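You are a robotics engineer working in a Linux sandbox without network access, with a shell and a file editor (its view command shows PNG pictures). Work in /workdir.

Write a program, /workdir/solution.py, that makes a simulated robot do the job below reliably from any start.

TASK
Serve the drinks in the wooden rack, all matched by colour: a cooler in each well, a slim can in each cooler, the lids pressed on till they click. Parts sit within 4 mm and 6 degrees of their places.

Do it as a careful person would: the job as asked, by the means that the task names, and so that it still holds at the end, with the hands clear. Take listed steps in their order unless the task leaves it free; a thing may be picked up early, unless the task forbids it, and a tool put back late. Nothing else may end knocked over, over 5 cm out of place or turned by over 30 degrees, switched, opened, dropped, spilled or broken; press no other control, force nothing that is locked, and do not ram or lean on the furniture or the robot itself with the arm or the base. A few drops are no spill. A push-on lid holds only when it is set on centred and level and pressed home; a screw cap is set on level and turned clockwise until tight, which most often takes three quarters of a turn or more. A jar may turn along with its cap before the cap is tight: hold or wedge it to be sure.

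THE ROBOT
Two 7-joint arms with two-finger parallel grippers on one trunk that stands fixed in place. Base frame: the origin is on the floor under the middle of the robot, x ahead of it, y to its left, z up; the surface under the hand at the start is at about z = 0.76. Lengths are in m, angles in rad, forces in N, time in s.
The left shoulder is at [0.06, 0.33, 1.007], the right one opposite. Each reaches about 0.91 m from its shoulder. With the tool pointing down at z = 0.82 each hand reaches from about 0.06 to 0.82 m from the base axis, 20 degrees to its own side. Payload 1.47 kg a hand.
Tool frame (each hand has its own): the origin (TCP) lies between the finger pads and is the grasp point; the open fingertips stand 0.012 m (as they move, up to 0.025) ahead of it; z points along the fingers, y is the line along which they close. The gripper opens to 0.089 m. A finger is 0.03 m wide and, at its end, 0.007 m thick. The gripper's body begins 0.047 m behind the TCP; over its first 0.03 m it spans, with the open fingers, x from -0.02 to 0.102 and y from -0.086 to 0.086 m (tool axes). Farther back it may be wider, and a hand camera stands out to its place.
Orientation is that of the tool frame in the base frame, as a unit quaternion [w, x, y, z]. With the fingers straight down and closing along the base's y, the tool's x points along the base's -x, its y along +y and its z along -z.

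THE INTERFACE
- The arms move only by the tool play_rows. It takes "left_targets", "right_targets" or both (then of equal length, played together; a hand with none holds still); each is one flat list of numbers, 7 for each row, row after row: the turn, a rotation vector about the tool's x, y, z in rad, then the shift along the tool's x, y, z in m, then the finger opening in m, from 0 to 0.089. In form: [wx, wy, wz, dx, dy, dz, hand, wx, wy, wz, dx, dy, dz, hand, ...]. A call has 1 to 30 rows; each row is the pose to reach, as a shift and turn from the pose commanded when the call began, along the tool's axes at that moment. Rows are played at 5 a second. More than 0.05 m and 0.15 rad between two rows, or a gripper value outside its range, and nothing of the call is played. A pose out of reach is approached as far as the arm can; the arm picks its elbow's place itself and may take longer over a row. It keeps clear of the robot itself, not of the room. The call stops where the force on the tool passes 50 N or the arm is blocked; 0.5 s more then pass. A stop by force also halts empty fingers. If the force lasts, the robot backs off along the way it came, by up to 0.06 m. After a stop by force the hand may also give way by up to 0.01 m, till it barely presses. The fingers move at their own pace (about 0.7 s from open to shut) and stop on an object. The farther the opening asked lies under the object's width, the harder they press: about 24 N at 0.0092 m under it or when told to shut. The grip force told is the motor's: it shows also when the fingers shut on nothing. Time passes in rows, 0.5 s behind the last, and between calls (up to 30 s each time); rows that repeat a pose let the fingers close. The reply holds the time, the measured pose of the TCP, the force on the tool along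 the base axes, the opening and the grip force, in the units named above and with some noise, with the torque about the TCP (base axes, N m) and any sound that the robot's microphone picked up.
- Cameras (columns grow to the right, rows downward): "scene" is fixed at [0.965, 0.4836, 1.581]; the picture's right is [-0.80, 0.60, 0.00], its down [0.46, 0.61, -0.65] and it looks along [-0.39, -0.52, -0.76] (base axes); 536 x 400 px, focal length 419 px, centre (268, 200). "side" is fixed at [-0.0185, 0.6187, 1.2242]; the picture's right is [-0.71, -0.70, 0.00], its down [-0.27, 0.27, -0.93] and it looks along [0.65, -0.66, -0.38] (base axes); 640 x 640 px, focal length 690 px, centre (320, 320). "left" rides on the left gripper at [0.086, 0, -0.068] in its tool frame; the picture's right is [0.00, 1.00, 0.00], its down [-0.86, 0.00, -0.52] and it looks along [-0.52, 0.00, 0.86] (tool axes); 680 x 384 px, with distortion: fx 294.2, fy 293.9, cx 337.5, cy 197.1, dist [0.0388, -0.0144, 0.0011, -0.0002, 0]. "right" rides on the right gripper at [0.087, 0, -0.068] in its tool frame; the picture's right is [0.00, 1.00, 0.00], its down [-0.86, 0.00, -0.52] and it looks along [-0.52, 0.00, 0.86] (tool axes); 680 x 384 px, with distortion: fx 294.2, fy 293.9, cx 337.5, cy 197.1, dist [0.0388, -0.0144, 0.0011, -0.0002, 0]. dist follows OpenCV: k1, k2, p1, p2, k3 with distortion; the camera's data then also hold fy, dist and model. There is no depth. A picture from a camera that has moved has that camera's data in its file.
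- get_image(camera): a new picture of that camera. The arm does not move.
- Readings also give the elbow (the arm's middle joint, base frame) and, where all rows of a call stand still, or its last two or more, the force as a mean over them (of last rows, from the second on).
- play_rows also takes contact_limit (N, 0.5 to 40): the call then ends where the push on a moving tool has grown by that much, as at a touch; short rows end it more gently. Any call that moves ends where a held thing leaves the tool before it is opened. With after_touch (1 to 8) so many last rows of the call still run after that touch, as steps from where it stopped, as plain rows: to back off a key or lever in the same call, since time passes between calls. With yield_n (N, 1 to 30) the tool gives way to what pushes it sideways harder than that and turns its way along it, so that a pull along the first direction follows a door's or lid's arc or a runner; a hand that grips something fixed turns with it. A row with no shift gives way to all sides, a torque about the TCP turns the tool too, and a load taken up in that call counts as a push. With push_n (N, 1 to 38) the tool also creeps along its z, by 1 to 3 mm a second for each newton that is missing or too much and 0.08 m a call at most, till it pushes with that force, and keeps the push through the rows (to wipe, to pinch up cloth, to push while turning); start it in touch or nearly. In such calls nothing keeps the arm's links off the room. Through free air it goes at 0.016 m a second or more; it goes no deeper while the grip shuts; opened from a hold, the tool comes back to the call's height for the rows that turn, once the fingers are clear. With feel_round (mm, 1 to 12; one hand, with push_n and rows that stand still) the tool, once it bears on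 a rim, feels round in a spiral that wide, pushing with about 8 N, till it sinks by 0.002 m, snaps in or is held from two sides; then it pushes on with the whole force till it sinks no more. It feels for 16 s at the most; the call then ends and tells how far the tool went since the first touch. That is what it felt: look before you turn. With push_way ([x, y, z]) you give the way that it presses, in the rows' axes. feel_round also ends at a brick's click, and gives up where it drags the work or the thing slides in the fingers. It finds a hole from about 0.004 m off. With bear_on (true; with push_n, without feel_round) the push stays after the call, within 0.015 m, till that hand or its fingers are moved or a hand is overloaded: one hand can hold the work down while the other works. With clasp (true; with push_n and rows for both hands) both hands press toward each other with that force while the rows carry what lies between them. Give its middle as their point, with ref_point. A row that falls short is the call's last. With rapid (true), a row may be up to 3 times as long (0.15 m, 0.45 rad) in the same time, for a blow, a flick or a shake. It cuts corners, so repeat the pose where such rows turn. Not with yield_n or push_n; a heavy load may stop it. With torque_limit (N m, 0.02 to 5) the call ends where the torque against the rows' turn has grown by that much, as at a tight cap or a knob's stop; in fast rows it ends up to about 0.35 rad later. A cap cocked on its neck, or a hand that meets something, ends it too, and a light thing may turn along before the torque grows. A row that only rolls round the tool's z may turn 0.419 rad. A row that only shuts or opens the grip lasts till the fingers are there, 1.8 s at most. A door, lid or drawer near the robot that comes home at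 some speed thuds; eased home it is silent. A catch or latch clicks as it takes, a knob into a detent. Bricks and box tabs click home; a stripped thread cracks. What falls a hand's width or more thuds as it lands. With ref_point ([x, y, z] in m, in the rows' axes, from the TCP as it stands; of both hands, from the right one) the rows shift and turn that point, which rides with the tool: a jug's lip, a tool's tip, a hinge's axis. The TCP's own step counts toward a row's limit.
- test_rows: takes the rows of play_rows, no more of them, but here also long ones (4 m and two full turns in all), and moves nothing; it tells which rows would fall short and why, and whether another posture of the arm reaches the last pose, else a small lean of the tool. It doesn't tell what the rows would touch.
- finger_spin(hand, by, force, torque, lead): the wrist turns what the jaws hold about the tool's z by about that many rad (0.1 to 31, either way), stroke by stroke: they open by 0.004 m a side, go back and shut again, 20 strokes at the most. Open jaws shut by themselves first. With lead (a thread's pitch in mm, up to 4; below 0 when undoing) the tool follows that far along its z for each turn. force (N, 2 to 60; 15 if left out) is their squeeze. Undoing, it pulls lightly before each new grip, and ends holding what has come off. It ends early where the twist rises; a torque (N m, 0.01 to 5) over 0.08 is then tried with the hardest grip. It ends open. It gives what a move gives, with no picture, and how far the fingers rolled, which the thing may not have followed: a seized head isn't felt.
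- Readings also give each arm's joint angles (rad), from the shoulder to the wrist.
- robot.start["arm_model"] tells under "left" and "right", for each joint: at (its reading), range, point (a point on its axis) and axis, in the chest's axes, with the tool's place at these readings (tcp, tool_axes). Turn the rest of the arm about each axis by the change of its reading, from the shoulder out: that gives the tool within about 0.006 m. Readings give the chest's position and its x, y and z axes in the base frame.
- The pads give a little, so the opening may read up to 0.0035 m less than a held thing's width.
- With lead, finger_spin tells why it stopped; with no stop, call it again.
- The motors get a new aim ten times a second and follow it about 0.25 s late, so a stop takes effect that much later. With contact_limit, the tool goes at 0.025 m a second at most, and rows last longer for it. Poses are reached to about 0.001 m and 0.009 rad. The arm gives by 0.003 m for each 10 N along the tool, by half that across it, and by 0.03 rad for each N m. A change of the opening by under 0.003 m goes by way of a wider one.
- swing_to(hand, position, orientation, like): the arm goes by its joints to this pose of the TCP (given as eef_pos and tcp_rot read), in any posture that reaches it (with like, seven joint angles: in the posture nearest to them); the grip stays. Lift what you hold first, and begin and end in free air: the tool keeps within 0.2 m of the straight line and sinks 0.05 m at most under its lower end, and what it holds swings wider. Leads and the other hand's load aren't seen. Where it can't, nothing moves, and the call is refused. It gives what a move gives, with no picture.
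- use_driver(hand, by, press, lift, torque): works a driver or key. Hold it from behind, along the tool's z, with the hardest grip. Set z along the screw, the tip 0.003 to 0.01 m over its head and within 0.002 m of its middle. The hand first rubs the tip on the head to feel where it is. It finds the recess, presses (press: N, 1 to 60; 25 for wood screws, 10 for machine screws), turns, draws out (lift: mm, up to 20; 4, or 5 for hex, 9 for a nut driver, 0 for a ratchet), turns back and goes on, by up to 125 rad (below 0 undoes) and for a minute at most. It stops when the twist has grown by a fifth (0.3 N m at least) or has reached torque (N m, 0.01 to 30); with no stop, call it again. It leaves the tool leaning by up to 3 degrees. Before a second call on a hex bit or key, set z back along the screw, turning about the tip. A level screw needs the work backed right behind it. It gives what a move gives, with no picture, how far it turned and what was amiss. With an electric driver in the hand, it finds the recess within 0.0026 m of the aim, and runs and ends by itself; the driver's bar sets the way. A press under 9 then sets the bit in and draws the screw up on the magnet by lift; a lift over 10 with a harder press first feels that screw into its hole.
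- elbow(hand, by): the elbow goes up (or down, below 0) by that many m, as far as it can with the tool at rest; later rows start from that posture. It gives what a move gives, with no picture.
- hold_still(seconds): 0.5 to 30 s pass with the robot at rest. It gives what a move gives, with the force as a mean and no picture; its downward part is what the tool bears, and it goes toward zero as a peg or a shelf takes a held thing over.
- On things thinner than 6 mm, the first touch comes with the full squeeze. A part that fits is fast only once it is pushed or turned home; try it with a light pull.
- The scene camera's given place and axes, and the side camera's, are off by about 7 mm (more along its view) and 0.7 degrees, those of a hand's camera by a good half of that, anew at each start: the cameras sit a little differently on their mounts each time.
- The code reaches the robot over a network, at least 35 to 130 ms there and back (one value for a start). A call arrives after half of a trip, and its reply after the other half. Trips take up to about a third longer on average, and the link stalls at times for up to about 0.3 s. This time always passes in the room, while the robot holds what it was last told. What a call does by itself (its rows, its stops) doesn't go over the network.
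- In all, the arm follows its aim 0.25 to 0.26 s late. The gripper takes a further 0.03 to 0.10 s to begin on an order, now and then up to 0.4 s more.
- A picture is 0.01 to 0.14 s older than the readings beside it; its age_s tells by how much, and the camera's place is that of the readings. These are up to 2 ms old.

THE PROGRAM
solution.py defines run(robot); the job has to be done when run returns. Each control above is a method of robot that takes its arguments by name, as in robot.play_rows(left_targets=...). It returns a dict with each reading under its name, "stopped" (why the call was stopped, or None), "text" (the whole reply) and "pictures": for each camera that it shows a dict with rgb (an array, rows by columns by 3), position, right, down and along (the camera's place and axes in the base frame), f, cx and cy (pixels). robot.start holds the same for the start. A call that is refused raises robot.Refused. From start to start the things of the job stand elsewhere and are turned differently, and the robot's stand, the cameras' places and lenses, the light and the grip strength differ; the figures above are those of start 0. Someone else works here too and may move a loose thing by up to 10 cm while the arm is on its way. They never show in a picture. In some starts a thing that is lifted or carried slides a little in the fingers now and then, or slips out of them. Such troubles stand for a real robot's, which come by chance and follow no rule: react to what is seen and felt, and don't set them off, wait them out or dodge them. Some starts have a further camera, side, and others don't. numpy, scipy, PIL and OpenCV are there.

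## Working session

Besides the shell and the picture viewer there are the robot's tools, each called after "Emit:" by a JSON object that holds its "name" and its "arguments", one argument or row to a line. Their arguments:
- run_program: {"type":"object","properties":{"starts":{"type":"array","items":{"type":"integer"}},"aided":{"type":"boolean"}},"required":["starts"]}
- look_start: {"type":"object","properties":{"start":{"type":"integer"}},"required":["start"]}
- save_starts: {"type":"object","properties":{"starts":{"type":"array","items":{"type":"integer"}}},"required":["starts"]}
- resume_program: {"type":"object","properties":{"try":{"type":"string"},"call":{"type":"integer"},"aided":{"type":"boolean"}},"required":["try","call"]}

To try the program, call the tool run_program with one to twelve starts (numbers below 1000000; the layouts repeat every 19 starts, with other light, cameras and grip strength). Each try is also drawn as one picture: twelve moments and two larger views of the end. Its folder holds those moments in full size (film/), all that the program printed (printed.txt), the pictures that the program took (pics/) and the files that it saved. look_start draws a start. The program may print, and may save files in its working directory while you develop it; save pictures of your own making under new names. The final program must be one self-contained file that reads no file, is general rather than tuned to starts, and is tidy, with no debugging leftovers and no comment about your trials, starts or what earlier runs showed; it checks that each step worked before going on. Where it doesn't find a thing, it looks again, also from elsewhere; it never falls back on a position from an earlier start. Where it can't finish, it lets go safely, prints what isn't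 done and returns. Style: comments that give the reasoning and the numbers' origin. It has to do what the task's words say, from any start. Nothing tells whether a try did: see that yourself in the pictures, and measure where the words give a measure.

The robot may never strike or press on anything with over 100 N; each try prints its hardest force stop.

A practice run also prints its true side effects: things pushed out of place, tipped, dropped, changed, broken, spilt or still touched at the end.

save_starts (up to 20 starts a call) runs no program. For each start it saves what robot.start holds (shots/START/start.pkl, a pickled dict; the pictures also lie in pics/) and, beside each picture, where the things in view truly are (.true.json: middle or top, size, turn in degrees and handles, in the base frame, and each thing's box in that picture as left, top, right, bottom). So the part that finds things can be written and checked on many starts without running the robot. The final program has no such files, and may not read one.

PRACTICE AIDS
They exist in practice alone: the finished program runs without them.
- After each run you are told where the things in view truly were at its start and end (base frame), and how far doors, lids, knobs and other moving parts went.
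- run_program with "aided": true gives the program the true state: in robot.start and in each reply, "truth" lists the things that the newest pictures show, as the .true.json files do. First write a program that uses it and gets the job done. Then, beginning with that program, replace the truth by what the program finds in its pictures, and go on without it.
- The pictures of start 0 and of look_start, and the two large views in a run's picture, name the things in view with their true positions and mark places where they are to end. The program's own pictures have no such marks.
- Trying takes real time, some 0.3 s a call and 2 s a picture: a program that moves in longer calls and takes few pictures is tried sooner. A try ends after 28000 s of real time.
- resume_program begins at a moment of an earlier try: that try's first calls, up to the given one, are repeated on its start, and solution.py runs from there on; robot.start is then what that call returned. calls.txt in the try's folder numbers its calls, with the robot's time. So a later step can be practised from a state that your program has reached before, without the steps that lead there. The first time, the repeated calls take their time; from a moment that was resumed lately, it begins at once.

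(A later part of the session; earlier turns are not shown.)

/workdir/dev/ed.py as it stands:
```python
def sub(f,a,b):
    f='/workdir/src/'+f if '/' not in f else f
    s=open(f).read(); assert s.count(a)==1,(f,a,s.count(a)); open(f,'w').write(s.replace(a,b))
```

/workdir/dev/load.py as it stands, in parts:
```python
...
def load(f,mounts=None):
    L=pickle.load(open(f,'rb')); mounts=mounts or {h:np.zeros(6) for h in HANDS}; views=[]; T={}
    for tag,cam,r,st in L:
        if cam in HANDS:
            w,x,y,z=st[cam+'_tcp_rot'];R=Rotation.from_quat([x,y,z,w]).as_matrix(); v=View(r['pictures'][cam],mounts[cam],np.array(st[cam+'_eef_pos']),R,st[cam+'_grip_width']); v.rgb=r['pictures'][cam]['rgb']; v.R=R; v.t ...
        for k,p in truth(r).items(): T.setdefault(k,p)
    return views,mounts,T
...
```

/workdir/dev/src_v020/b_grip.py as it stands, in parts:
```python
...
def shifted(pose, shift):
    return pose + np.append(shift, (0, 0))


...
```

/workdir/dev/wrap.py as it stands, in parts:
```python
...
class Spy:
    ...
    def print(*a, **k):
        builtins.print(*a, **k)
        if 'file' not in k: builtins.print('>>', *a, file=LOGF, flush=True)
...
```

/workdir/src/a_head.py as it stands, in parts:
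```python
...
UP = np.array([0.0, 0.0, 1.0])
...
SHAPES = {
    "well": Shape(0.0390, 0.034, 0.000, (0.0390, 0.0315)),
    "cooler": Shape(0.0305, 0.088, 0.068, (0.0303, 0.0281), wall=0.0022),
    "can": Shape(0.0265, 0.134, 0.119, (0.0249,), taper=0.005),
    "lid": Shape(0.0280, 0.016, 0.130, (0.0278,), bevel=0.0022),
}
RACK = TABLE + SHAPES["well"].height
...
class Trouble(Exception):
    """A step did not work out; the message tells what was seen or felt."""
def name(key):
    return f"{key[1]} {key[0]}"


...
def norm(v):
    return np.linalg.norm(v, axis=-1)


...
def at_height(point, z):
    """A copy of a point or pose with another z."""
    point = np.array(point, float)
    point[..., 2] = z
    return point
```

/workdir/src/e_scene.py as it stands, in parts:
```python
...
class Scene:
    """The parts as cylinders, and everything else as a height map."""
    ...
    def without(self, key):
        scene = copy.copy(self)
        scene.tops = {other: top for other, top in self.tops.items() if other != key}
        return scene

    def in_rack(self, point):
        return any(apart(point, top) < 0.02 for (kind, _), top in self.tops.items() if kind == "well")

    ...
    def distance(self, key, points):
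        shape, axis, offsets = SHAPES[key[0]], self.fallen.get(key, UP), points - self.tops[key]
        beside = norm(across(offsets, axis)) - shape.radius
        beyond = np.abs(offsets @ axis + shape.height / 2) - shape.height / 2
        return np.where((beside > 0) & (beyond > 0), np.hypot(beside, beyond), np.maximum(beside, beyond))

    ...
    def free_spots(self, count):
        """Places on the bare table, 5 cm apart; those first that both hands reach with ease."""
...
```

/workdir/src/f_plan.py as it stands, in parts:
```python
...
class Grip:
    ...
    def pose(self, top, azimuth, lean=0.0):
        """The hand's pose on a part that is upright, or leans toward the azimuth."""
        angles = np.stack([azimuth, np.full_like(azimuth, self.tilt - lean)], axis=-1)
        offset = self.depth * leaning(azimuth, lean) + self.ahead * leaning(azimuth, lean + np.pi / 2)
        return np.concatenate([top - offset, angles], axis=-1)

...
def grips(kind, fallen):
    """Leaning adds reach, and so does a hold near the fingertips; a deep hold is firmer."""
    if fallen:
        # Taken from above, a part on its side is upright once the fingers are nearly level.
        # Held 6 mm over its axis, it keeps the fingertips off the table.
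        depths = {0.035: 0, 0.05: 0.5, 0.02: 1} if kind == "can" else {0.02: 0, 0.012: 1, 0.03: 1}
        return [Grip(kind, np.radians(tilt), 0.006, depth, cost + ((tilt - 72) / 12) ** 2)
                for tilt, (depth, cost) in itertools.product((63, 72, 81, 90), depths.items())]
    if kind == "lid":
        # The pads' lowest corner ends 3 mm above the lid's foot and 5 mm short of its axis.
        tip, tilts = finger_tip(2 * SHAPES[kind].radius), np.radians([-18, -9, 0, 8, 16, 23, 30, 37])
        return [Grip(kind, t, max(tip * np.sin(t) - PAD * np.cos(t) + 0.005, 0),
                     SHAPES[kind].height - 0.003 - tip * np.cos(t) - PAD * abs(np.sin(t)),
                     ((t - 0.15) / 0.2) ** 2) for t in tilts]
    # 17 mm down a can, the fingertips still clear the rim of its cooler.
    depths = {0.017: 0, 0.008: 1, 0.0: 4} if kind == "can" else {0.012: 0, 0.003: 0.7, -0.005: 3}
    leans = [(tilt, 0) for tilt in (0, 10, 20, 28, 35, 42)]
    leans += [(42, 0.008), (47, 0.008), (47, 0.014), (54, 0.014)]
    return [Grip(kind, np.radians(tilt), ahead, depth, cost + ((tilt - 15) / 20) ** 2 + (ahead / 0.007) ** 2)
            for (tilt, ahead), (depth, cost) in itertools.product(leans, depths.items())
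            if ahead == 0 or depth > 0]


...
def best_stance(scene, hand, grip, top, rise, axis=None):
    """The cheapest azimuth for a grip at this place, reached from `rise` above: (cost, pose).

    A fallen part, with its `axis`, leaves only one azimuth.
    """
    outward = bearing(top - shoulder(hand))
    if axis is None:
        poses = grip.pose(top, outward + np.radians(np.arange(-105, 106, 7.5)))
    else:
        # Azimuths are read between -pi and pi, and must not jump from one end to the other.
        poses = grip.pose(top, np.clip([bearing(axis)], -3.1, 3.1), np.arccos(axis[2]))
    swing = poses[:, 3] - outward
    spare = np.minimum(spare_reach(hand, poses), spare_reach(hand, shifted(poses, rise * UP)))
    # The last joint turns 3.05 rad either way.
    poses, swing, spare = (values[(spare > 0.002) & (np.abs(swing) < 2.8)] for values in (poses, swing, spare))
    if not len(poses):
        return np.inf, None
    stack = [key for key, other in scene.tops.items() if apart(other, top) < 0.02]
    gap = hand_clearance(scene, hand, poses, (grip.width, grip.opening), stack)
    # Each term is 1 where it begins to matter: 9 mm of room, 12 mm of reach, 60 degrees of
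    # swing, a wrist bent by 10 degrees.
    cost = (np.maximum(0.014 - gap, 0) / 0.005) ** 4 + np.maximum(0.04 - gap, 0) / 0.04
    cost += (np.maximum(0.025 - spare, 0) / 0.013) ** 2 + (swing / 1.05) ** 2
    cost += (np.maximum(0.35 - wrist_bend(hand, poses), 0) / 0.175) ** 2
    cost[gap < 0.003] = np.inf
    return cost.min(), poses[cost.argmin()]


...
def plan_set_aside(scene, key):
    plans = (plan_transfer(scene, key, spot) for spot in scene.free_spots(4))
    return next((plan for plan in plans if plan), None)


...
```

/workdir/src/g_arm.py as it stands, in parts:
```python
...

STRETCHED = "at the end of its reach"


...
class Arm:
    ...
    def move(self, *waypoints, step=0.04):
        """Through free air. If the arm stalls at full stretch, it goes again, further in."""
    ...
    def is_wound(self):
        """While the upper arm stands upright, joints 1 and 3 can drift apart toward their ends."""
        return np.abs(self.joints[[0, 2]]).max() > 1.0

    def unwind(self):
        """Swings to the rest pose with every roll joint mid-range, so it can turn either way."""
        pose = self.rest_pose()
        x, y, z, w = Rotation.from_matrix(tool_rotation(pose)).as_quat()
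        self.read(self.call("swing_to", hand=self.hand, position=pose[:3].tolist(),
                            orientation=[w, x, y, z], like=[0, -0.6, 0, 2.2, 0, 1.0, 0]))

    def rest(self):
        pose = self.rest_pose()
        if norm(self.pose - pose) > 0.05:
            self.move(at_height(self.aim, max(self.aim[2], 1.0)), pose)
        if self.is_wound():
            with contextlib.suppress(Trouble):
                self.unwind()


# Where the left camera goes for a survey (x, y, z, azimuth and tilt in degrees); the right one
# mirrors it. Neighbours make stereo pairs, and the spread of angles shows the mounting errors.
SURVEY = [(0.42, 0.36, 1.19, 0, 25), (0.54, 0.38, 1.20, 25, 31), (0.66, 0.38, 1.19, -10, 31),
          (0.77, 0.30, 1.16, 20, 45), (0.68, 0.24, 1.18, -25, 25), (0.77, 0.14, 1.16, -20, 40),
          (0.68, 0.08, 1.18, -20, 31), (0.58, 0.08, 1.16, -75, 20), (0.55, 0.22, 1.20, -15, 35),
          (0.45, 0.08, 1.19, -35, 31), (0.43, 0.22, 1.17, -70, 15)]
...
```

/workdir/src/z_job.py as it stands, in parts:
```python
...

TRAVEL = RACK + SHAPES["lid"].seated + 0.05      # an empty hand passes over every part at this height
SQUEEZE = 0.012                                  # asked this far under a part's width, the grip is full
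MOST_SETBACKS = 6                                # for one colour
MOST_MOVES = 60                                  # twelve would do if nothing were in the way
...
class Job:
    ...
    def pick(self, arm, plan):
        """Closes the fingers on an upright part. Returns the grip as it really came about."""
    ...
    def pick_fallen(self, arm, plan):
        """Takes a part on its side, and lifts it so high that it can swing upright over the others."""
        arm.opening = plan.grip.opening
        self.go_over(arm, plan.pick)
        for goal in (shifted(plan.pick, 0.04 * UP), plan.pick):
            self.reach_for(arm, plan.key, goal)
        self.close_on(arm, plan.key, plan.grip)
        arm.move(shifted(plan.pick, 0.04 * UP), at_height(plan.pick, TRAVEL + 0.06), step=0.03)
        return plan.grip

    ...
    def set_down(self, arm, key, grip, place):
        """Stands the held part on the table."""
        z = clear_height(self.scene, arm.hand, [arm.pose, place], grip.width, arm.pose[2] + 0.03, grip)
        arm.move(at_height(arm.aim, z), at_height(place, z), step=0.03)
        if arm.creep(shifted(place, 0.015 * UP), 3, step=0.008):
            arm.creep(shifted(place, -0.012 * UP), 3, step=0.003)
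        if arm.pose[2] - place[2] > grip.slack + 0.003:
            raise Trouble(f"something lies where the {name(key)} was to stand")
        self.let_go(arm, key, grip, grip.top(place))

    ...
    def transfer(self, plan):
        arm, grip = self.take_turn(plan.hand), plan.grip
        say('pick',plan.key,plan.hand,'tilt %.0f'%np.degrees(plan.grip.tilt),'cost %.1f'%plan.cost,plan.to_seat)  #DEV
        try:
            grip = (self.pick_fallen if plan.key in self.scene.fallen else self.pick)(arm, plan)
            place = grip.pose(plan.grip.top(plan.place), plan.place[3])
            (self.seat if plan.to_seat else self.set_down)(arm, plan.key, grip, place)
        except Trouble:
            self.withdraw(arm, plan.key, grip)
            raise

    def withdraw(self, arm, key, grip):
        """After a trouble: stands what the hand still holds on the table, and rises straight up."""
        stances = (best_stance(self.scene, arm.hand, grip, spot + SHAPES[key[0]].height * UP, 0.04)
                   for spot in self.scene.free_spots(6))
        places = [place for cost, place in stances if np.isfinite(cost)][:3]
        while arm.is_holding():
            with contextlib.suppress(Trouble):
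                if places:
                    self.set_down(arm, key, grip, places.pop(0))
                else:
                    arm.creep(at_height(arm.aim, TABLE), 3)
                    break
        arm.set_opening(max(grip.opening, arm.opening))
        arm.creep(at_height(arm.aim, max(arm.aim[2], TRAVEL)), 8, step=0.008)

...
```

Emit:
{"name": "resume_program", "arguments": {
  "try": "runs/020_start305",
  "call": 234,
  "aided": true
}}

```text
start 305: the program ran to its end; ended at 1586 s after 482 calls; force stops 0; side effects: drinks red cooler was dropped, not set down; drinks yellow can was dropped, not set down; drinks blue can was dropped, not set down; drinks green cooler was dropped, not set down; picture: runs/029_start305/film.png
truly, at the start (base frame, m): drinks rack middle [0.745, -0.13, 0.777], turned -90.0 degrees; red can cooler middle [0.563, 0.205, 0.809], turned -90.0 degrees; slim red can middle [0.59, -0.057, 0.827], turned -74.0 degrees; yellow can cooler middle [0.747, 0.115, 0.809], turned -90.0 degrees; slim yellow can middle [0.563, 0.115, 0.832], turned -96.0 degrees; green can cooler middle [0.655, 0.205, 0.809], turned -90.0 degrees; slim green can middle [0.563, 0.025, 0.832], turned -82.0 degrees; blue can cooler middle [0.747, 0.025, 0.809], turned -90.0 degrees; slim blue can middle [0.655, 0.115, 0.832], turned -68.0 degrees; red can lid middle [0.747, 0.205, 0.773], turned -90.0 degrees; yellow can lid middle [0.747, 0.295, 0.773], turned -90.0 degrees; green can lid middle [0.563, 0.295, 0.773], turned -90.0 degrees; blue can lid middle [0.655, 0.295, 0.773], turned -90.0 degrees; salt shaker middle [0.59, -0.21, 0.804], turned -90.0 degrees; tumbler middle [0.61, -0.35, 0.806], turned -90.0 degrees
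truly, at the end (base frame, m): drinks rack middle [0.745, -0.13, 0.777], turned -90.0 degrees; red can cooler middle [0.698, -0.083, 0.818], turned -108.0 degrees; slim red can middle [0.697, -0.082, 0.846], turned -65.0 degrees; yellow can cooler middle [0.698, -0.179, 0.818], turned -115.0 degrees; slim yellow can middle [0.476, 0.147, 0.827], turned -75.0 degrees; green can cooler middle [0.602, 0.321, 0.798], turned 12.0 degrees; slim green can middle [0.642, 0.095, 0.791], turned -49.0 degrees; blue can cooler middle [0.793, -0.178, 0.818], turned -147.0 degrees; slim blue can middle [0.793, -0.178, 0.846], turned 140.0 degrees; red can lid middle [0.747, 0.205, 0.773], turned -90.0 degrees; yellow can lid middle [0.747, 0.295, 0.773], turned -90.0 degrees; green can lid middle [0.55, 0.298, 0.773], turned -93.0 degrees; blue can lid middle [0.659, 0.305, 0.773], turned -91.0 degrees; serving tray middle [0.655, 0.16, 0.764], turned -90.0 degrees; salt shaker middle [0.59, -0.21, 0.804], turned -90.0 degrees
truly, parts that move: orange can ring pull turns from 0 (shut) to 100 (open) degrees: -0 at the start, -0 to -0 on the way, -0 at the end; selector fifth input button slides from 0 (shut) to 3 (open) mm: -0 at the start, -0 to -0 on the way, -0 at the end; selector sixth input button slides from 0 (shut) to 3 (open) mm: -0 at the start, -0 to -0 on the way, -0 at the end; cassette slot flap turns from 0 (shut) to 90 (open) degrees: -0 at the start, -0 to -0 on the way, -0 at the end; television power button slides from 0 (shut) to 3 (open) mm: -0 at the start, -0 to -0 on the way, -0 at the end; recorder record button slides from 0 (shut) to 2 (open) mm: -0 at the start, -0 to -0 on the way, -0 at the end; key lock switch slides from 0 (shut) to 7 (open) mm: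 0 at the start, 0 to 0 on the way, 0 at the end; repeat switch slides from 0 (shut) to 7 (open) mm: 0 at the start, 0 to 0 on the way, 0 at the end
Looking again: no hand can get at the green cooler.
Looking again: no hand can get at the green cooler.
Looking again: no hand can get at the green cooler.
Looking again: no hand can get at the green cooler.
Looking again: no hand can get at the green cooler.
Looking again: no hand can get at the green cooler.
Looking again: something lies where the yellow can was to stand.
Looking again: the right hand was at the end of its reach.
Had to stop: the right hand was at the end of its reach.
Not in place: green cooler, yellow can, green can, red lid, yellow lid, green lid, blue lid.
```

```bash
cd /workdir; grep -E "^(fallen|pick|>>)" runs/029_start305/log.txt | cut -c1-200 | uniq | awk '!/^fallen/ || c++<4'; cat > dev/g.sh <<'E'
#!/bin/bash
sed -e 's/ e[01]\.[0-9]* q/ q/' -e 's/  */ /g' -e "s/{'contact_limit': \([0-9.]*\)}/lim\1/" -e "s/, 'push_way': \[[^]]*\]//" -e 's/np.float64//g' -e 's/array//g' -e "s/[()']//g" -e 's/out of reach, approached as far as the arm can/OOR/' /workdir/runs/$1/log.txt | grep -v "^ e "
E
bash dev/g.sh 029_start305 | awk '/^pick can, (blue|yellow)/{p=1} p' | grep -v " pic " | cut -c1-250 | head -60
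```

```text
fallen ('cooler', 'green') 0.55 [602.1 321.1] [98.5 86.8] ['0.07', '-0.21']
fallen ('can', 'yellow') 0.39 [ 511.4 -160.3] [104.5  79.1] ['0.22', '0.83']
fallen ('can', 'blue') 0.43 [709.7  85.8] [73.9 93. ] ['1.00', '0.08']
pick ('cooler', 'red') right tilt 10 cost 1.4 True
>> Looking again: no hand can get at the green cooler.
fallen ('cooler', 'green') 0.53 [602.8 321.4] [99.1 86.8] ['0.00', '-0.13']
>> Looking again: no hand can get at the green cooler.
>> Looking again: no hand can get at the green cooler.
>> Looking again: no hand can get at the green cooler.
>> Looking again: no hand can get at the green cooler.
>> Looking again: no hand can get at the green cooler.
pick ('can', 'red') right tilt 20 cost 1.1 True
pick ('can', 'blue') left tilt 72 cost 2.7 False
pick ('can', 'blue') right tilt 20 cost 0.6 True
pick ('can', 'yellow') left tilt 90 cost 4.0 False
>> Looking again: something lies where the yellow can was to stand.
pick ('can', 'yellow') right tilt 81 cost 1.2 False
pick ('can', 'yellow') right tilt 10 cost 0.9 True
>> Looking again: the right hand was at the end of its reach.
>> Had to stop: the right hand was at the end of its reach.
>> Not in place: green cooler, yellow can, green can, red lid, yellow lid, green lid, blue lid.
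pick can, blue left tilt 72 cost 2.7 False
363 L 21 t1294 [709.4 118.1 974.2] az73 t-21.4 F [-1.2 0. -0.2] g66.8/0 q[0.1 1. 0.3 0.6 0.2 1.6 1.5] 
364 L 18 t1300 [717.8 117.1 835.9] az73 t-21.9 F [ 0.1 -0.1 -0.1] g66.8/0 q[0.1 1. 0.2 1. 0.2 1.2 1.4] lim5 [blue can rel [-32.7 -3. 23.1] tilt 90]
365 L 6 t1302 [718.8 117.7 795.8] az73 t-21.9 F [-0.1 -0.4 0. ] g66.8/0 q[0.1 1.1 0.2 1. 0.2 1.2 1.4] lim5 [blue can rel [-33.5 -2.2 63.2] tilt 90]
366 L 1 t1304 [718.8 117.8 795.9] az73 t-21.9 F [0.5 0.8 0.9] g52.8/27 q[0.1 1.1 0.2 1. 0.2 1.2 1.4] [blue can rel [-34.2 -0.2 62.1] tilt 90]
367 L 15 t1307 [ 687.8 122.1 1033.6] az73 t-21.8 F [-0.2 0. -2.8] g52.8/27 q[0.1 0.8 0.2 0.7 0.2 1.7 1.5] [blue can rel [-34.5 -0.3 62.4] tilt 90]
368 L 17 t1311 [ 550.7 63.2 1062.3] az15 t25.0 F [-0.8 0. -2.9] g52.8/26 q[ 0.4 0. 0.3 1.8 -0.4 1. 1.1] [blue can rel [-20.6 -0.8 38.7] tilt 43]
369 L 17 t1315 [ 415.2 4.5 1063.2] az-42 t72.0 F [ 0.6 -0.2 -2.5] g52.2/27 q[-0.5 -0.6 0.9 2.7 -0.7 -0.8 0.9] [blue can rel [ 6.6 -0.1 32.8] tilt 5]
370 L 24 t1324 [415.4 4.5 873.2] az-42 t72.0 F [-0.3 -0.9 -2.7] g52.2/27 q[-1.5 -0.9 2.2 2.7 -0.1 -1.4 0.8] lim3 [blue can rel [ 6.4 -0.2 32.8] tilt 5]
371 L 10 t1325 [415.9 3.7 863. ] az-42 t72.1 F [-0.5 0.8 -0.1] g52.2/27 q[-1.5 -1. 2.2 2.7 -0. -1.4 0.8] lim3 TOUCH [blue can rel [ 6.9 -0.1 33. ] tilt 5]
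372 L 1 t1326 [415.9 3.7 863. ] az-42 t72.1 F [0.6 0.2 0.6] g67.1/0 q[-1.5 -1. 2.2 2.7 -0. -1.4 0.8] [blue can rel [11.8 -1. 31. ] tilt 0]
373 L 13 t1330 [415.4 3.2 925.3] az-42 t71.9 F [-0.2 0.6 0. ] g67.1/0 q[-1.3 -0.7 1.9 2.8 -0.2 -1.3 0.7] lim8 [blue can rel [ 11.9 -0.3 -31.3] tilt 0]
374 L 8 t1332 [422.7 -3.6 974.4] az-42 t54.3 F [ 0.2 -0.3 -0.1] g67.1/0 q[-0.5 -0.3 1. 2.7 -0.9 -0.5 0.9] 
measure can, blue moved, [ 4.4, -5.2], err, [ 0.4, -0.2], size -1.0 sup 0.97
376 L 19 t1337 [ 361.9 379.7 1138.6] az-0 t17.2 F [ 0.7 -1.4 -0.2] g67.1/0 q[-1.1 -0.4 0.6 1.8 -2.8 -1.4 2.6] 
377 L 0 t1342 [ 359.7 379.9 1139.7] az0 t17.2 F [-0.4 0. 0.2] g67.1/0 q[-0.1 -0.8 -0.1 2.3 -0. 1.4 -0.1] 
pick can, blue right tilt 20 cost 0.6 True
378 R 18 t1346 [380.4 -44.1 973.6] az41 t19.8 F [-0.1 1. -0.3] g66.4/0 q[ 0.2 -0.4 0.5 2.5 0.3 0.7 -0.2] 
measure can, blue moved, [-0.1, 0.2], err, [0.3, 0.1], size -1.3 sup 1.00
380 R 6 t1349 [424.1 -5.1 974.9] az42 t19.9 F [-0.5 0.3 -0.4] g66.4/0 q[ 0.2 -0.2 0.5 2.3 0.2 0.7 -0.1] 
381 R 6 t1351 [423.4 -4.4 933.6] az42 t19.7 F [ 0.9 0.5 -1. ] g66.4/0 q[ 0.2 -0.1 0.6 2.4 0.1 0.5 -0.1] lim5 [blue can rel [ 0. -0.8 -39.6] tilt 0]
383 R 8 t1354 [423. -4.7 876.1] az42 t19.8 F [0.3 0.7 0.6] g66.4/0 q[ 0.2 0. 0.6 2.4 -0. 0.3 0. ] lim5 [blue can rel [ 0.5 -0.9 17.9] tilt 0]
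385 R 1 t1355 [423.2 -4.9 876.6] az42 t19.8 F [ 0.1 -0.9 0.2] g52.2/27 q[ 0.2 0. 0.6 2.4 -0. 0.3 0. ] [blue can rel [ 1.2 0.1 17.4] tilt 0]
386 R 29 t1362 [ 735.4 -190.4 1026.6] az12 t19.9 F [ 0. 0.1 -2.5] g52.2/27 q[-0. 0.5 0.3 1.3 -0.2 1. 0.1] [blue can rel [ 1.6 0.1 17.4] tilt 0]
measure cooler, blue moved, [-0.8, 0.3], err, [-1.4, 0.5], size 4.1 sup 0.88
388 R 5 t1364 [ 791.4 -178.2 1027.8] az12 t19.9 F [ 0. 0.9 -3. ] g52.2/27 q[ 0.1 0.8 0.3 0.8 -0.2 1.2 0.1] [blue can rel [ 1.6 -0.1 17.2] tilt 0]
389 R 6 t1366 [ 791.6 -178.8 981.9] az12 t20.0 F [-0.4 -0.8 -3.2] g52.2/27 q[ 0.1 0.8 0.3 1. -0.2 1. 0.1] lim4 [blue can rel [ 1.3 -0.5 18.1] tilt 0]
390 R 24 t1372 [ 792.4 -178.6 895.2] az12 t20.1 F [-2.1 -0.2 3. ] g52.2/27 q[ 0. 0.8 0.2 1.2 -0.2 0.8 0.1] lim10 [blue cooler rel [ 0.7 0.5 -33.2] tilt 0] [blue can rel [ 0.7 0.5 17.8] tilt 0]
inserted [ 0.5 0.1 -0.4 3.1 4.2]
391 R 1 t1373 [ 792.4 -178.6 895.6] az12 t20.2 F [ 0.3 0.6 -0.2] g67.3/0 q[ 0. 0.8 0.2 1.2 -0.2 0.8 0.1] [blue cooler rel [ 0.7 0.5 -33.6] tilt 0] [blue can rel [ 0.7 0.5 17.4] tilt 0]
392 R 11 t1376 [ 791.5 -178.7 944.5] az12 t19.7 F [ 0.1 -0.3 -0.5] g67.3/0 q[ 0.1 0.8 0.3 1.1 -0.2 0.9 0.1] lim8 [blue can rel [ 1.6 0.4 -31.5] tilt 0]
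393 R 7 t1378 [ 734.8 -189.2 982.8] az12 t19.7 F [-0.1 -0.7 0.4] g67.3/0 q[-0. 0.5 0.3 1.4 -0.2 0.9 0.1] 
measure can, blue moved, [ 0.5, -0. ], err, [ 0.1, -0.5], size -1.2 sup 0.99
395 R 20 t1383 [ 360.2 -378.6 1140.3] az0 t17.2 F [-0.3 -0.4 0.3] g67.3/0 q[-0.2 -0.8 0. 2.3 0.1 1.4 -0.2] 
pick can, yellow left tilt 90 cost 4.0 False
396 L 26 t1389 [ 512. -179.4 975.2] az-75 t-0.1 F [-0.1 0. -0.9] g67.1/0 q[ 0.7 0.9 0.4 0.7 -0.3 1.6 -0.4] 
397 L 18 t1395 [ 519.3 -183. 836.8] az-75 t-0.5 F [0.6 0.7 0.6] g67.1/0 q[ 0.7 1. 0.4 1. -0.3 1.2 -0.3] lim5 [yellow can rel [-26. -0.7 17.2] tilt 90]
398 L 6 t1398 [ 519.8 -182.4 796.8] az-75 t-0.6 F [ 0.3 0.3 -0.1] g67.1/0 q[ 0.7 1. 0.3 1. -0.3 1.1 -0.3] lim5 [yellow can rel [-25.6 -1.4 57.2] tilt 90]
399 L 1 t1399 [ 519.5 -183.4 798.3] az-75 t-0.5 F [ 0.3 -0.7 1.3] g52.8/26 q[ 0.7 1. 0.3 1. -0.3 1.2 -0.3] [yellow can rel [-27.2 0.4 54.7] tilt 90]
400 L 15 t1402 [ 497.2 -159. 1034.9] az-75 t-0.5 F [ 0.1 0.3 -2.9] g52.8/27 q[ 0.7 0.8 0.4 0.7 -0.3 1.7 -0.4] [yellow can rel [-27. -0.4 55.1] tilt 90]
401 L 24 t1408 [ 416.1 5.1 1065.6] az-43 t90.0 F [ 0.8 -0.7 -2.4] g52.7/27 q[-0. -0.6 0.8 2.7 3. 0.7 -2.6] [yellow can rel [12. 0.1 40.4] tilt 1]
402 L 26 t1410 [ 415.9 4.6 1025.9] az-42 t89.9 F [-0.2 0.2 -2.5] g52.7/27 q[-0.5 -1.2 1.4 2.8 3.1 0.9 -1.9] lim3 [left hand OOR: row 6 row 6: joint 5 at its end 1 is at the shoulder; short by 0.007 m and 0.0 rad] [yellow can rel [12.5 -0.2 40.1] tilt
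403 R 0 t1412 [ 360.3 -378.6 1140.3] az0 t17.2 F [-0.4 0.3 -0.2] g67.3/0 q[-0.2 -0.8 0. 2.3 0.1 1.4 -0.2] {seconds: 1.0} 
404 L 5 t1414 [ 414.9 4.7 1054.7] az-43 t90.1 F [ 0.6 -0.2 -2.9] g52.7/26 q[-0.5 -1.2 1.3 2.8 2.9 0.8 -1.9] [yellow can rel [12.6 -0.2 40.3] tilt 1]
405 L 25 t1416 [ 415.3 4.2 1025. ] az-43 t90.1 F [-0.6 0.6 -2.3] g52.7/27 q[-0.5 -1.3 1.4 2.8 3.1 0.9 -1.8] lim3 [left hand OOR: row 5 row 5: joint 5 at its end 1 is at the shoulder; short by 0.009 m and 0.0 rad] [yellow can rel [12. -0.1 41. ] tilt 
406 R 0 t1417 [ 360.3 -378.6 1140.3] az0 t17.2 F [-0.4 0.5 -0.3] g67.3/0 q[-0.2 -0.8 0. 2.3 0.1 1.4 -0.2] {seconds: 1.0} 
407 L 7 t1419 [ 466.1 4.6 1054.9] az-39 t89.7 F [ 0.2 0.5 -2.8] g52.7/27 q[-0.7 -1.3 1.4 2.6 3. 0.9 -1.8] [yellow can rel [12.5 0.3 40.1] tilt 0]
408 L 25 t1421 [ 465.6 5. 1024.9] az-39 t89.9 F [ 0.8 0. -3. ] g52.7/27 q[-0.7 -1.5 1.5 2.7 3.1 0.9 -1.6] lim3 [left hand OOR: row 5 row 5: joint 5 at its end 1 is at the shoulder; short by 0.009 m and 0.0 rad] [yellow can rel [12.3 -0.3 40.1] tilt 1
409 R 0 t1423 [ 360.3 -378.6 1140.3] az0 t17.2 F [-0.4 0.1 0.1] g67.3/0 q[-0.2 -0.8 0. 2.3 0.1 1.4 -0.2] {seconds: 1.0} 
410 L 7 t1425 [ 465.6 -46.7 1053.8] az-43 t89.7 F [-0.4 -0.1 -2.9] g52.7/27 q[-0.7 -1.4 1.4 2.5 3. 0.9 -1.7] [yellow can rel [11.8 -0.4 40.2] tilt 0]
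411 L 25 t1427 [ 466.3 -46.7 1027. ] az-43 t89.8 F [-0.3 0. -2.2] g52.7/27 q[-0.8 -1.4 1.5 2.5 3.1 0.9 -1.7] lim3 ["left hand OOR: row 4 row 4: the arm would meet the robots body; short by 0.004 m and 0.0 rad"] [yellow can rel [12. -0.2 40. ] tilt 0]
412 R 0 t1429 [ 360.3 -378.6 1140.3] az0 t17.2 F [-0.3 0.3 0.3] g67.3/0 q[-0.2 -0.8 0. 2.3 0.1 1.4 -0.2] {seconds: 1.0} 
413 L 27 t1430 [ 466.3 -46.8 1027.3] az-43 t89.7 F [-0.1 0.5 -2.7] g52.7/27 q[-0.8 -1.4 1.5 2.5 3.1 0.9 -1.6] lim3 ["left hand OOR: row 1 row 1: the arm would meet the robots body; short by 0.004 m and 0.0 rad"] [yellow can rel [12. -0.1 40.7] tilt 0
414 L 1 t1431 [ 466.4 -46.8 1027. ] az-43 t89.4 F [ 0.3 0.6 -0.2] g66.7/0 q[-0.8 -1.4 1.5 2.5 3.1 0.9 -1.6] [heard: thud] 
415 L 1 t1432 [ 466.4 -46.7 1026.9] az-43 t89.4 F [-0.7 0.8 0. ] g66.7/0 q[-0.8 -1.4 1.5 2.5 3.1 0.9 -1.6] lim8 
>> Looking again: something lies where the yellow can was to stand.
416 L 21 t1437 [ 358.7 380.2 1141.2] az-0 t17.4 F [ 0. 0.3 -0.3] g88.7/0 q[-0.7 -0.9 0.3 2.3 0.4 1.4 -0.5] 
417 L 5 t1438 [ 311.2 411. 1131.6] az0 t24.8 F [-0.5 0.6 -0.8] g88.7/0 q[-0.7 -1.1 0.1 2.5 0.4 1.4 -0.7] 
419 L 8 t1441 [ 444.5 413.1 1137.5] az25 t31.2 F [-1. -0.1 0.2] g88.7/0 q[-0.9 -0.8 0.5 2.3 0.5 1. -0.1] 
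421 L 10 t1444 [ 561. 436.8 1127.5] az-10 t31.0 F [ 1.3 0.2 -0.2] g88.7/0 q[-0.8 -0.3 0.5 2. 0.5 0.9 -0.7] 
```

```bash
cd /workdir; bash dev/g.sh 029_start305 | awk '/^pick can, yellow right tilt 81/{p=1} p' | grep -v " pic " | cut -c1-290 | head -40
```

```text
pick can, yellow right tilt 81 cost 1.2 False
462 R 17 t1537 [559.9 25.7 973. ] az39 t-14.5 F [-0.1 0. -1.3] g66.6/0 q[ 0.5 0.9 0.5 0.7 -0.4 1.9 0.1] 
463 R 17 t1543 [564.6 30. 838.5] az39 t-14.6 F [ 0.2 -0.1 0. ] g66.6/0 q[ 0.4 1. 0.5 1. -0.4 1.5 0.1] lim5 [yellow can rel [-36.6 -1.4 22.5] tilt 93]
464 R 6 t1545 [563.5 29.3 799.3] az39 t-14.6 F [-0.6 -0.7 -1.1] g66.6/0 q[ 0.3 1. 0.5 1.1 -0.4 1.4 0.1] lim5 [yellow can rel [-35.3 -1.5 61.7] tilt 93]
465 R 1 t1546 [563.7 29.3 799.6] az39 t-14.6 F [-0.1 0.8 0.5] g52.2/27 q[ 0.3 1. 0.5 1.1 -0.4 1.4 0.1] [yellow can rel [-34.8 -0.6 61.4] tilt 93]
466 R 15 t1550 [ 539.7 10.7 1033.7] az39 t-14.8 F [-0.3 0.4 -1.8] g51.9/27 q[ 0.5 0.8 0.5 0.6 -0.3 2. 0.1] [yellow can rel [-35.8 -0.3 61.3] tilt 92]
467 R 24 t1556 [ 465.6 135.1 1063.5] az49 t80.9 F [ 1. -0.3 -3.2] g51.9/27 q[-0.2 0.6 1.3 2.3 0.3 -1. -0.8] [yellow can rel [ 9.4 -0.3 32.5] tilt 4]
468 R 24 t1564 [466.8 135.4 873.9] az49 t81.1 F [ 0.1 -0.4 -3.3] g51.2/26 q[ 0.1 1.1 0.9 2.2 -0.1 -1.3 -0.8] lim3 [yellow can rel [ 9.8 0.3 30.1] tilt 4]
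469 R 10 t1566 [466.6 136. 865.4] az49 t81.1 F [ 0.1 -0.8 -0.3] g51.2/27 q[ 0.1 1.2 0.9 2.2 -0.1 -1.3 -0.8] lim3 TOUCH [yellow can rel [ 9.5 -0.2 29.6] tilt 4]
470 R 1 t1567 [466.6 136.1 865.4] az49 t81.1 F [0. 0. 0.2] g67.2/0 q[ 0.1 1.2 0.9 2.2 -0.1 -1.3 -0.8] [yellow can rel [15.1 -0.6 28.6] tilt 0]
471 R 13 t1570 [466.8 135.2 926.4] az49 t81.0 F [0.7 0.7 0. ] g67.2/0 q[ 0. 1. 1. 2.3 0. -1.2 -0.8] lim8 [yellow can rel [ 14.9 0.8 -32.4] tilt 0]
472 R 10 t1572 [473.6 143.8 974.1] az49 t54.7 F [-0.1 -0.8 0. ] g67.2/0 q[ 0.2 0.4 0.9 2.1 1. -0.4 -1.1] 
measure can, yellow moved, [4.4, 4.7], err, [-1.6, -2.3], size -3.1 sup 0.62
pick can, yellow right tilt 10 cost 0.9 True
474 R 11 t1577 [432.1 97.8 974.5] az49 t16.9 F [ 0.5 -0.2 -0.6] g67.2/0 q[ 0.3 0.8 1.1 1.2 2.3 -1.3 -2.7] 
measure can, yellow moved, [2. , 1.9], err, [ 0.4, -0.5], size -1.7 sup 1.00
476 R 6 t1578 [451.3 119.1 974.8] az49 t13.9 F [-0.1 0.5 0.6] g67.2/0 q[ 0.7 1.1 1.1 0.5 2.1 -1.6 -2.9] [right hand OOR: row 3 row 3: the arm is stretched; short by 0.02 m and 0.035 rad] 
477 R 7 t1580 [451.5 118.1 973.6] az49 t13.8 F [ 0.5 0.8 -0.1] g67.2/0 q[ 0.7 1.1 1.1 0.5 2.2 -1.5 -2.9] [right hand OOR: row 4 row 4: the arm is stretched; short by 0.02 m and 0.035 rad] 
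478 R 0 t1582 [451.5 118.1 973.9] az49 t13.8 F [-0.9 -0.3 0.3] g67.2/0 q[ 0.7 1.1 1.1 0.5 2.2 -1.5 -2.9] {seconds: 1.0} 
479 R 1 t1583 [451.5 118.1 973.9] az49 t13.8 F [-0.7 1.4 0. ] g67.2/0 q[ 0.7 1.1 1.1 0.5 2.2 -1.5 -2.9] 
480 R 1 t1584 [451.5 118.1 973.9] az49 t13.8 F [-0.5 0.8 -0.3] g67.2/0 q[ 0.7 1.1 1.1 0.5 2.2 -1.5 -2.9] lim8 
>> Looking again: the right hand was at the end of its reach.
481 R 23 t1585 [450.4 116.5 981.2] az49 t13.9 F [ 0.9 -0.1 0.2] g67.2/0 q[ 0.7 1.1 1.3 0.5 2. -1.6 -2.9] [right hand OOR: row 1 row 1: joint 6 at its end 1 is at the shoulder; short by 0.018 m and 0.0 rad] 
482 R 23 t1586 [449.9 116. 984.3] az49 t14.0 F [ 0.4 -0.4 1.5] g67.2/0 q[ 0.6 1.1 1.4 0.5 1.9 -1.6 -2.8] [right hand OOR: row 1 row 1: joint 6 at its end 1 is at the shoulder; short by 0.016 m and 0.0 rad] 
>> Had to stop: the right hand was at the end of its reach.
>> Not in place: green cooler, yellow can, green can, red lid, yellow lid, green lid, blue lid.
real time 2125 cpu 902
```

```bash
cd /workdir/dev; python3 - <<'E'
from ed import sub
sub('g_arm.py','''        """While the upper arm stands upright, joints 1 and 3 can drift apart toward their ends."""
        return np.abs(self.joints[[0, 2]]).max() > 1.0
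''','''        """Near an upright upper arm or a straight wrist, the roll joints can drift toward their ends."""
        return np.abs(self.joints[[0, 2]]).max() > 1.0 or abs(self.joints[4]) > 2.0 or self.joints[5] < 0
''')
sub('g_arm.py','''        if norm(self.pose - pose) > 0.05:
            self.move(at_height(self.aim, max(self.aim[2], 1.0)), pose)
        if self.is_wound():
            with contextlib.suppress(Trouble):
                self.unwind()
''','''        try:
            if norm(self.pose - pose) > 0.05:
                self.move(at_height(self.aim, max(self.aim[2], 1.0)), pose)
        except Trouble:
            # A joint at its end bars the straight way, but not a swing.
            if self.stopped != STRETCHED or self.pose[2] < TRAVEL - 0.005:
                raise
            self.unwind()
        if self.is_wound():
            with contextlib.suppress(Trouble):
                self.unwind()
''')
sub('z_job.py','''TRAVEL = RACK + SHAPES["lid"].seated + 0.05      # an empty hand passes over every part at this height
''','')
sub('g_arm.py','''STRETCHED = "at the end of its reach"
''','''TRAVEL = RACK + SHAPES["lid"].seated + 0.05      # an empty hand passes over every part at this height
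STRETCHED = "at the end of its reach"
''')
sub('f_plan.py','''cost + ((tilt - 72) / 12) ** 2)
                for tilt, (depth, cost) in itertools.product((63, 72, 81, 90), depths.items())]''','''cost + ((tilt - 68) / 10) ** 2)
                for tilt, (depth, cost) in itertools.product((60, 68, 76, 84), depths.items())]''')
sub('f_plan.py','''    # The last joint turns 3.05 rad either way.
    poses, swing, spare = (values[(spare > 0.002) & (np.abs(swing) < 2.8)] for values in (poses, swing, spare))
''','''    # The last joint turns 3.05 rad either way. Nearly level fingers must point sideways:
    # straight ahead they would bend the wrist backward.
    possible = (spare > 0.002) & (np.abs(swing) < 2.8) & ((poses[:, 4] < 1) | (np.abs(swing) > 0.9))
    poses, swing, spare = poses[possible], swing[possible], spare[possible]
''')
sub('z_job.py','''        arm.move(shifted(plan.pick, 0.04 * UP), at_height(plan.pick, TRAVEL + 0.06), step=0.03)
''','''        # Turning before leaning keeps the wrist from passing through straight.
        lifted, turned = (at_height(pose, TRAVEL + 0.09) for pose in (plan.pick, [*plan.place[:4], 0.3]))
        arm.move(shifted(plan.pick, 0.04 * UP), lifted, turned, step=0.03)
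''')
sub('z_job.py','''            raise Trouble(f"something lies where the {name(key)} was to stand")''','''            raise Trouble(f"the {name(key)} stopped short of the table")''')
sub('z_job.py','self.withdraw(arm, plan.key, grip)','self.withdraw(arm, plan, grip)')
sub('z_job.py','''    def withdraw(self, arm, key, grip):
        """After a trouble: stands what the hand still holds on the table, and rises straight up."""
        stances = (best_stance(self.scene, arm.hand, grip, spot + SHAPES[key[0]].height * UP, 0.04)
                   for spot in self.scene.free_spots(6))
        places = [place for cost, place in stances if np.isfinite(cost)][:3]
''','''    def withdraw(self, arm, plan, grip):
        """After a trouble: puts what the hand holds on the table, or back, and rises straight up."""
        stances = (best_stance(self.scene, arm.hand, grip, spot + SHAPES[grip.kind].height * UP, 0.04)
                   for spot in self.scene.free_spots(6))
        places = [place for cost, place in stances if np.isfinite(cost)][:2] + [plan.pick]
''')
sub('z_job.py','self.set_down(arm, key, grip, places.pop(0))','self.set_down(arm, plan.key, grip, places.pop(0))')
E
cd ..; cat > dev/t26.py <<'E'
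from load import *
S=pickle.load(open('/workdir/dev/fallen_sc.pkl','rb'))
for f,d in S.items():
    sc=Scene.__new__(Scene); sc.__dict__=d; print(f[14:26],[np.round(s[:2],2).tolist() for s in sc.free_spots(4)])
    for key in sc.fallen:
        p=plan_set_aside(sc,key)
        print('  ',key,sc.tops[key],p and (p.hand,'t%.0f d%.0f'%(np.degrees(p.grip.tilt),p.grip.depth*1000),'cost %.1f'%p.cost,np.degrees(p.pick[3:]).round(),p.place[:3],np.degrees(p.place[3:]).round()))
        if not p:
            near=[o for o,t in sc.tops.items() if o!=key and not sc.in_rack(t) and sc.distance(key,at_height(t,0.79))<0.07]
            s2=sc
            for o in near: s2=s2.without(o)
            p=plan_set_aside(s2,key); print('       without',near,p and p.cost, [ (o,round(q.cost)) for o in near for q in [plan_set_aside(sc.without(o),key)] if q])
E
python3 dev/t26.py
```

```text
023_start304 [[0.46, 0.0], [0.41, 0.0], [0.45, 0.05], [0.36, 0.0]]
   ('cooler', 'yellow') [ 0.53 -0.15  0.79] ('left', 't76 d30', 'cost 7.9', array([-133.,  -14.]), array([ 0.45, -0.  ,  0.82]), array([13., 76.]))
   ('can', 'blue') [0.63 0.26 0.79] ('left', 't68 d35', 'cost 5.7', array([117., -21.]), array([ 0.45, -0.  ,  0.86]), array([13., 68.]))
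024_start303 [[0.49, -0.1], [0.5, -0.05], [0.41, 0.0], [0.46, 0.0]]
   ('cooler', 'yellow') [0.89 0.08 0.79] None
       without [('cooler', 'green')] None []
   ('cooler', 'green') [0.85 0.05 0.79] None
       without [('cooler', 'yellow'), ('can', 'blue')] None []
   ('can', 'red') [0.64 0.18 0.79] ('left', 't68 d20', 'cost 5.5', array([ 92., -21.]), array([ 0.48, -0.1 ,  0.87]), array([ 8., 68.]))
   ('can', 'blue') [0.73 0.13 0.79] None
       without [('cooler', 'green')] 6.558322537164417 [(('cooler', 'green'), 7)]
025_start305 [[0.43, 0.0], [0.48, -0.02], [0.47, 0.03], [0.38, 0.0]]
   ('cooler', 'green') [0.6  0.36 0.8 ] None
       without [('lid', 'green'), ('lid', 'blue')] None []
   ('can', 'yellow') [ 0.53 -0.23  0.79] ('right', 't76 d50', 'cost 6.1', array([-75., -15.]), array([0.42, 0.  , 0.84]), array([-11.,  76.]))
   ('can', 'blue') [0.73 0.15 0.79] ('left', 't68 d35', 'cost 3.5', array([ 73., -23.]), array([ 0.42, -0.  ,  0.86]), array([11., 68.]))
026_start302 [[0.47, 0.0], [0.5, -0.05], [0.42, 0.0], [0.49, -0.1]]
   ('cooler', 'blue') [0.92 0.15 0.79] None
       without [] None []
   ('can', 'red') [0.58 0.12 0.79] None
       without [('can', 'blue')] 3.7358928966916656 [(('can', 'blue'), 4)]
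   ('can', 'yellow') [0.43 0.22 0.79] ('right', 't68 d35', 'cost 3.3', array([140., -27.]), array([0.46, 0.  , 0.86]), array([-14.,  68.]))
   ('can', 'green') [0.77 0.13 0.79] ('left', 't60 d20', 'cost 21.0', array([ 89., -33.]), array([0.47, 0.01, 0.87]), array([-91.,  60.]))
027_start301 [[0.45, 0.0], [0.46, -0.06], [0.4, 0.0], [0.49, -0.1]]
   ('cooler', 'blue') [0.72 0.15 0.8 ] ('left', 't76 d20', 'cost 3.1', array([40., -7.]), array([ 0.44, -0.  ,  0.83]), array([12., 76.]))
   ('can', 'red') [ 0.44 -0.21  0.79] ('left', 't68 d35', 'cost 5.5', array([-176.,  -22.]), array([ 0.44, -0.  ,  0.86]), array([12., 68.]))
028_start300 [[0.47, 0.0], [0.47, 0.06], [0.42, 0.0], [0.47, 0.11]]
   ('can', 'yellow') [0.73 0.09 0.79] None
       without [('cooler', 'red'), ('can', 'red')] 3.7997109701988485 [(('can', 'red'), 4)]
   ('can', 'green') [ 0.52 -0.06  0.79] ('right', 't68 d35', 'cost 7.0', array([173., -35.]), array([0.46, 0.  , 0.86]), array([-14.,  68.]))
```

```bash
cd /workdir; ls; ls dev; wc -l dev/src/*.py; cat dev/build.sh; ls runs | tail -30
```

```text
__pycache__
dev
pics
runs
shots
solution.py
src
start0
a.png
an.py
atgrip.pkl
atgrip.py
b.png
build.sh
ed.py
f.sh
fallen.pkl
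fallen_sc.pkl
final_016.py
g.sh
geom.py
inhand.pkl
inhand.py
kin0.py
layouts.py
lg.sh
lib0.py
lib1.py
load.py
m0.png
m1.png
m_drop.py
m_ins.py
m_push.py
m_survey.py
m_unwind.py
m_vouch.py
mont.py
sc117_0.pkl
sc117_24.pkl
sc117_61.pkl
src_v012
src_v020
stats.py
summ.py
t1.py
t10.py
t11.py
t12.py
t13.py
t14.py
t15.py
t16.py
t17.py
t18.py
t19.py
t2.py
t20.py
t21.py
t22.py
t23.py
t24.py
t25.py
t26.py
t3.py
t4.py
t5.py
t6.py
t7.py
t8.py
t9.py
wrap.py
#!/bin/bash
# build.sh [final | main-file]
cd /workdir
if [ "$1" = final ]; then cat src/[a-z]_*.py | grep -v '#DEV' > solution.py
elif [ -n "$1" ]; then cat src/[a-z]_*.py $1 dev/wrap.py > solution.py
else cat src/[a-z]_*.py dev/wrap.py > solution.py; fi
python3 -m py_compile solution.py && wc -l solution.py
016_start200
016_start201
016_start202
016_start203
016_start204
016_start205
016_start206
016_start207
016_start208
016_start209
017_start200
017_start204
017_start208
018_start208
019_start200
020_start300
020_start301
020_start302
020_start303
020_start304
020_start305
021_start302
022_start302
023_start304
024_start303
025_start305
026_start302
027_start301
028_start300
029_start305wc: 'dev/src/*.py': No such file or directory
```

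```bash
cd /workdir; cat dev/src/a_head.py dev/src/b_grip.py dev/src/g_arm.py
```

```text
cat: dev/src/a_head.py: No such file or directory
cat: dev/src/b_grip.py: No such file or directory
cat: dev/src/g_arm.py: No such file or directory
```

```bash
cd /workdir; cat dev/src/z_job.py
```

```text
cat: dev/src/z_job.py: No such file or directory
```

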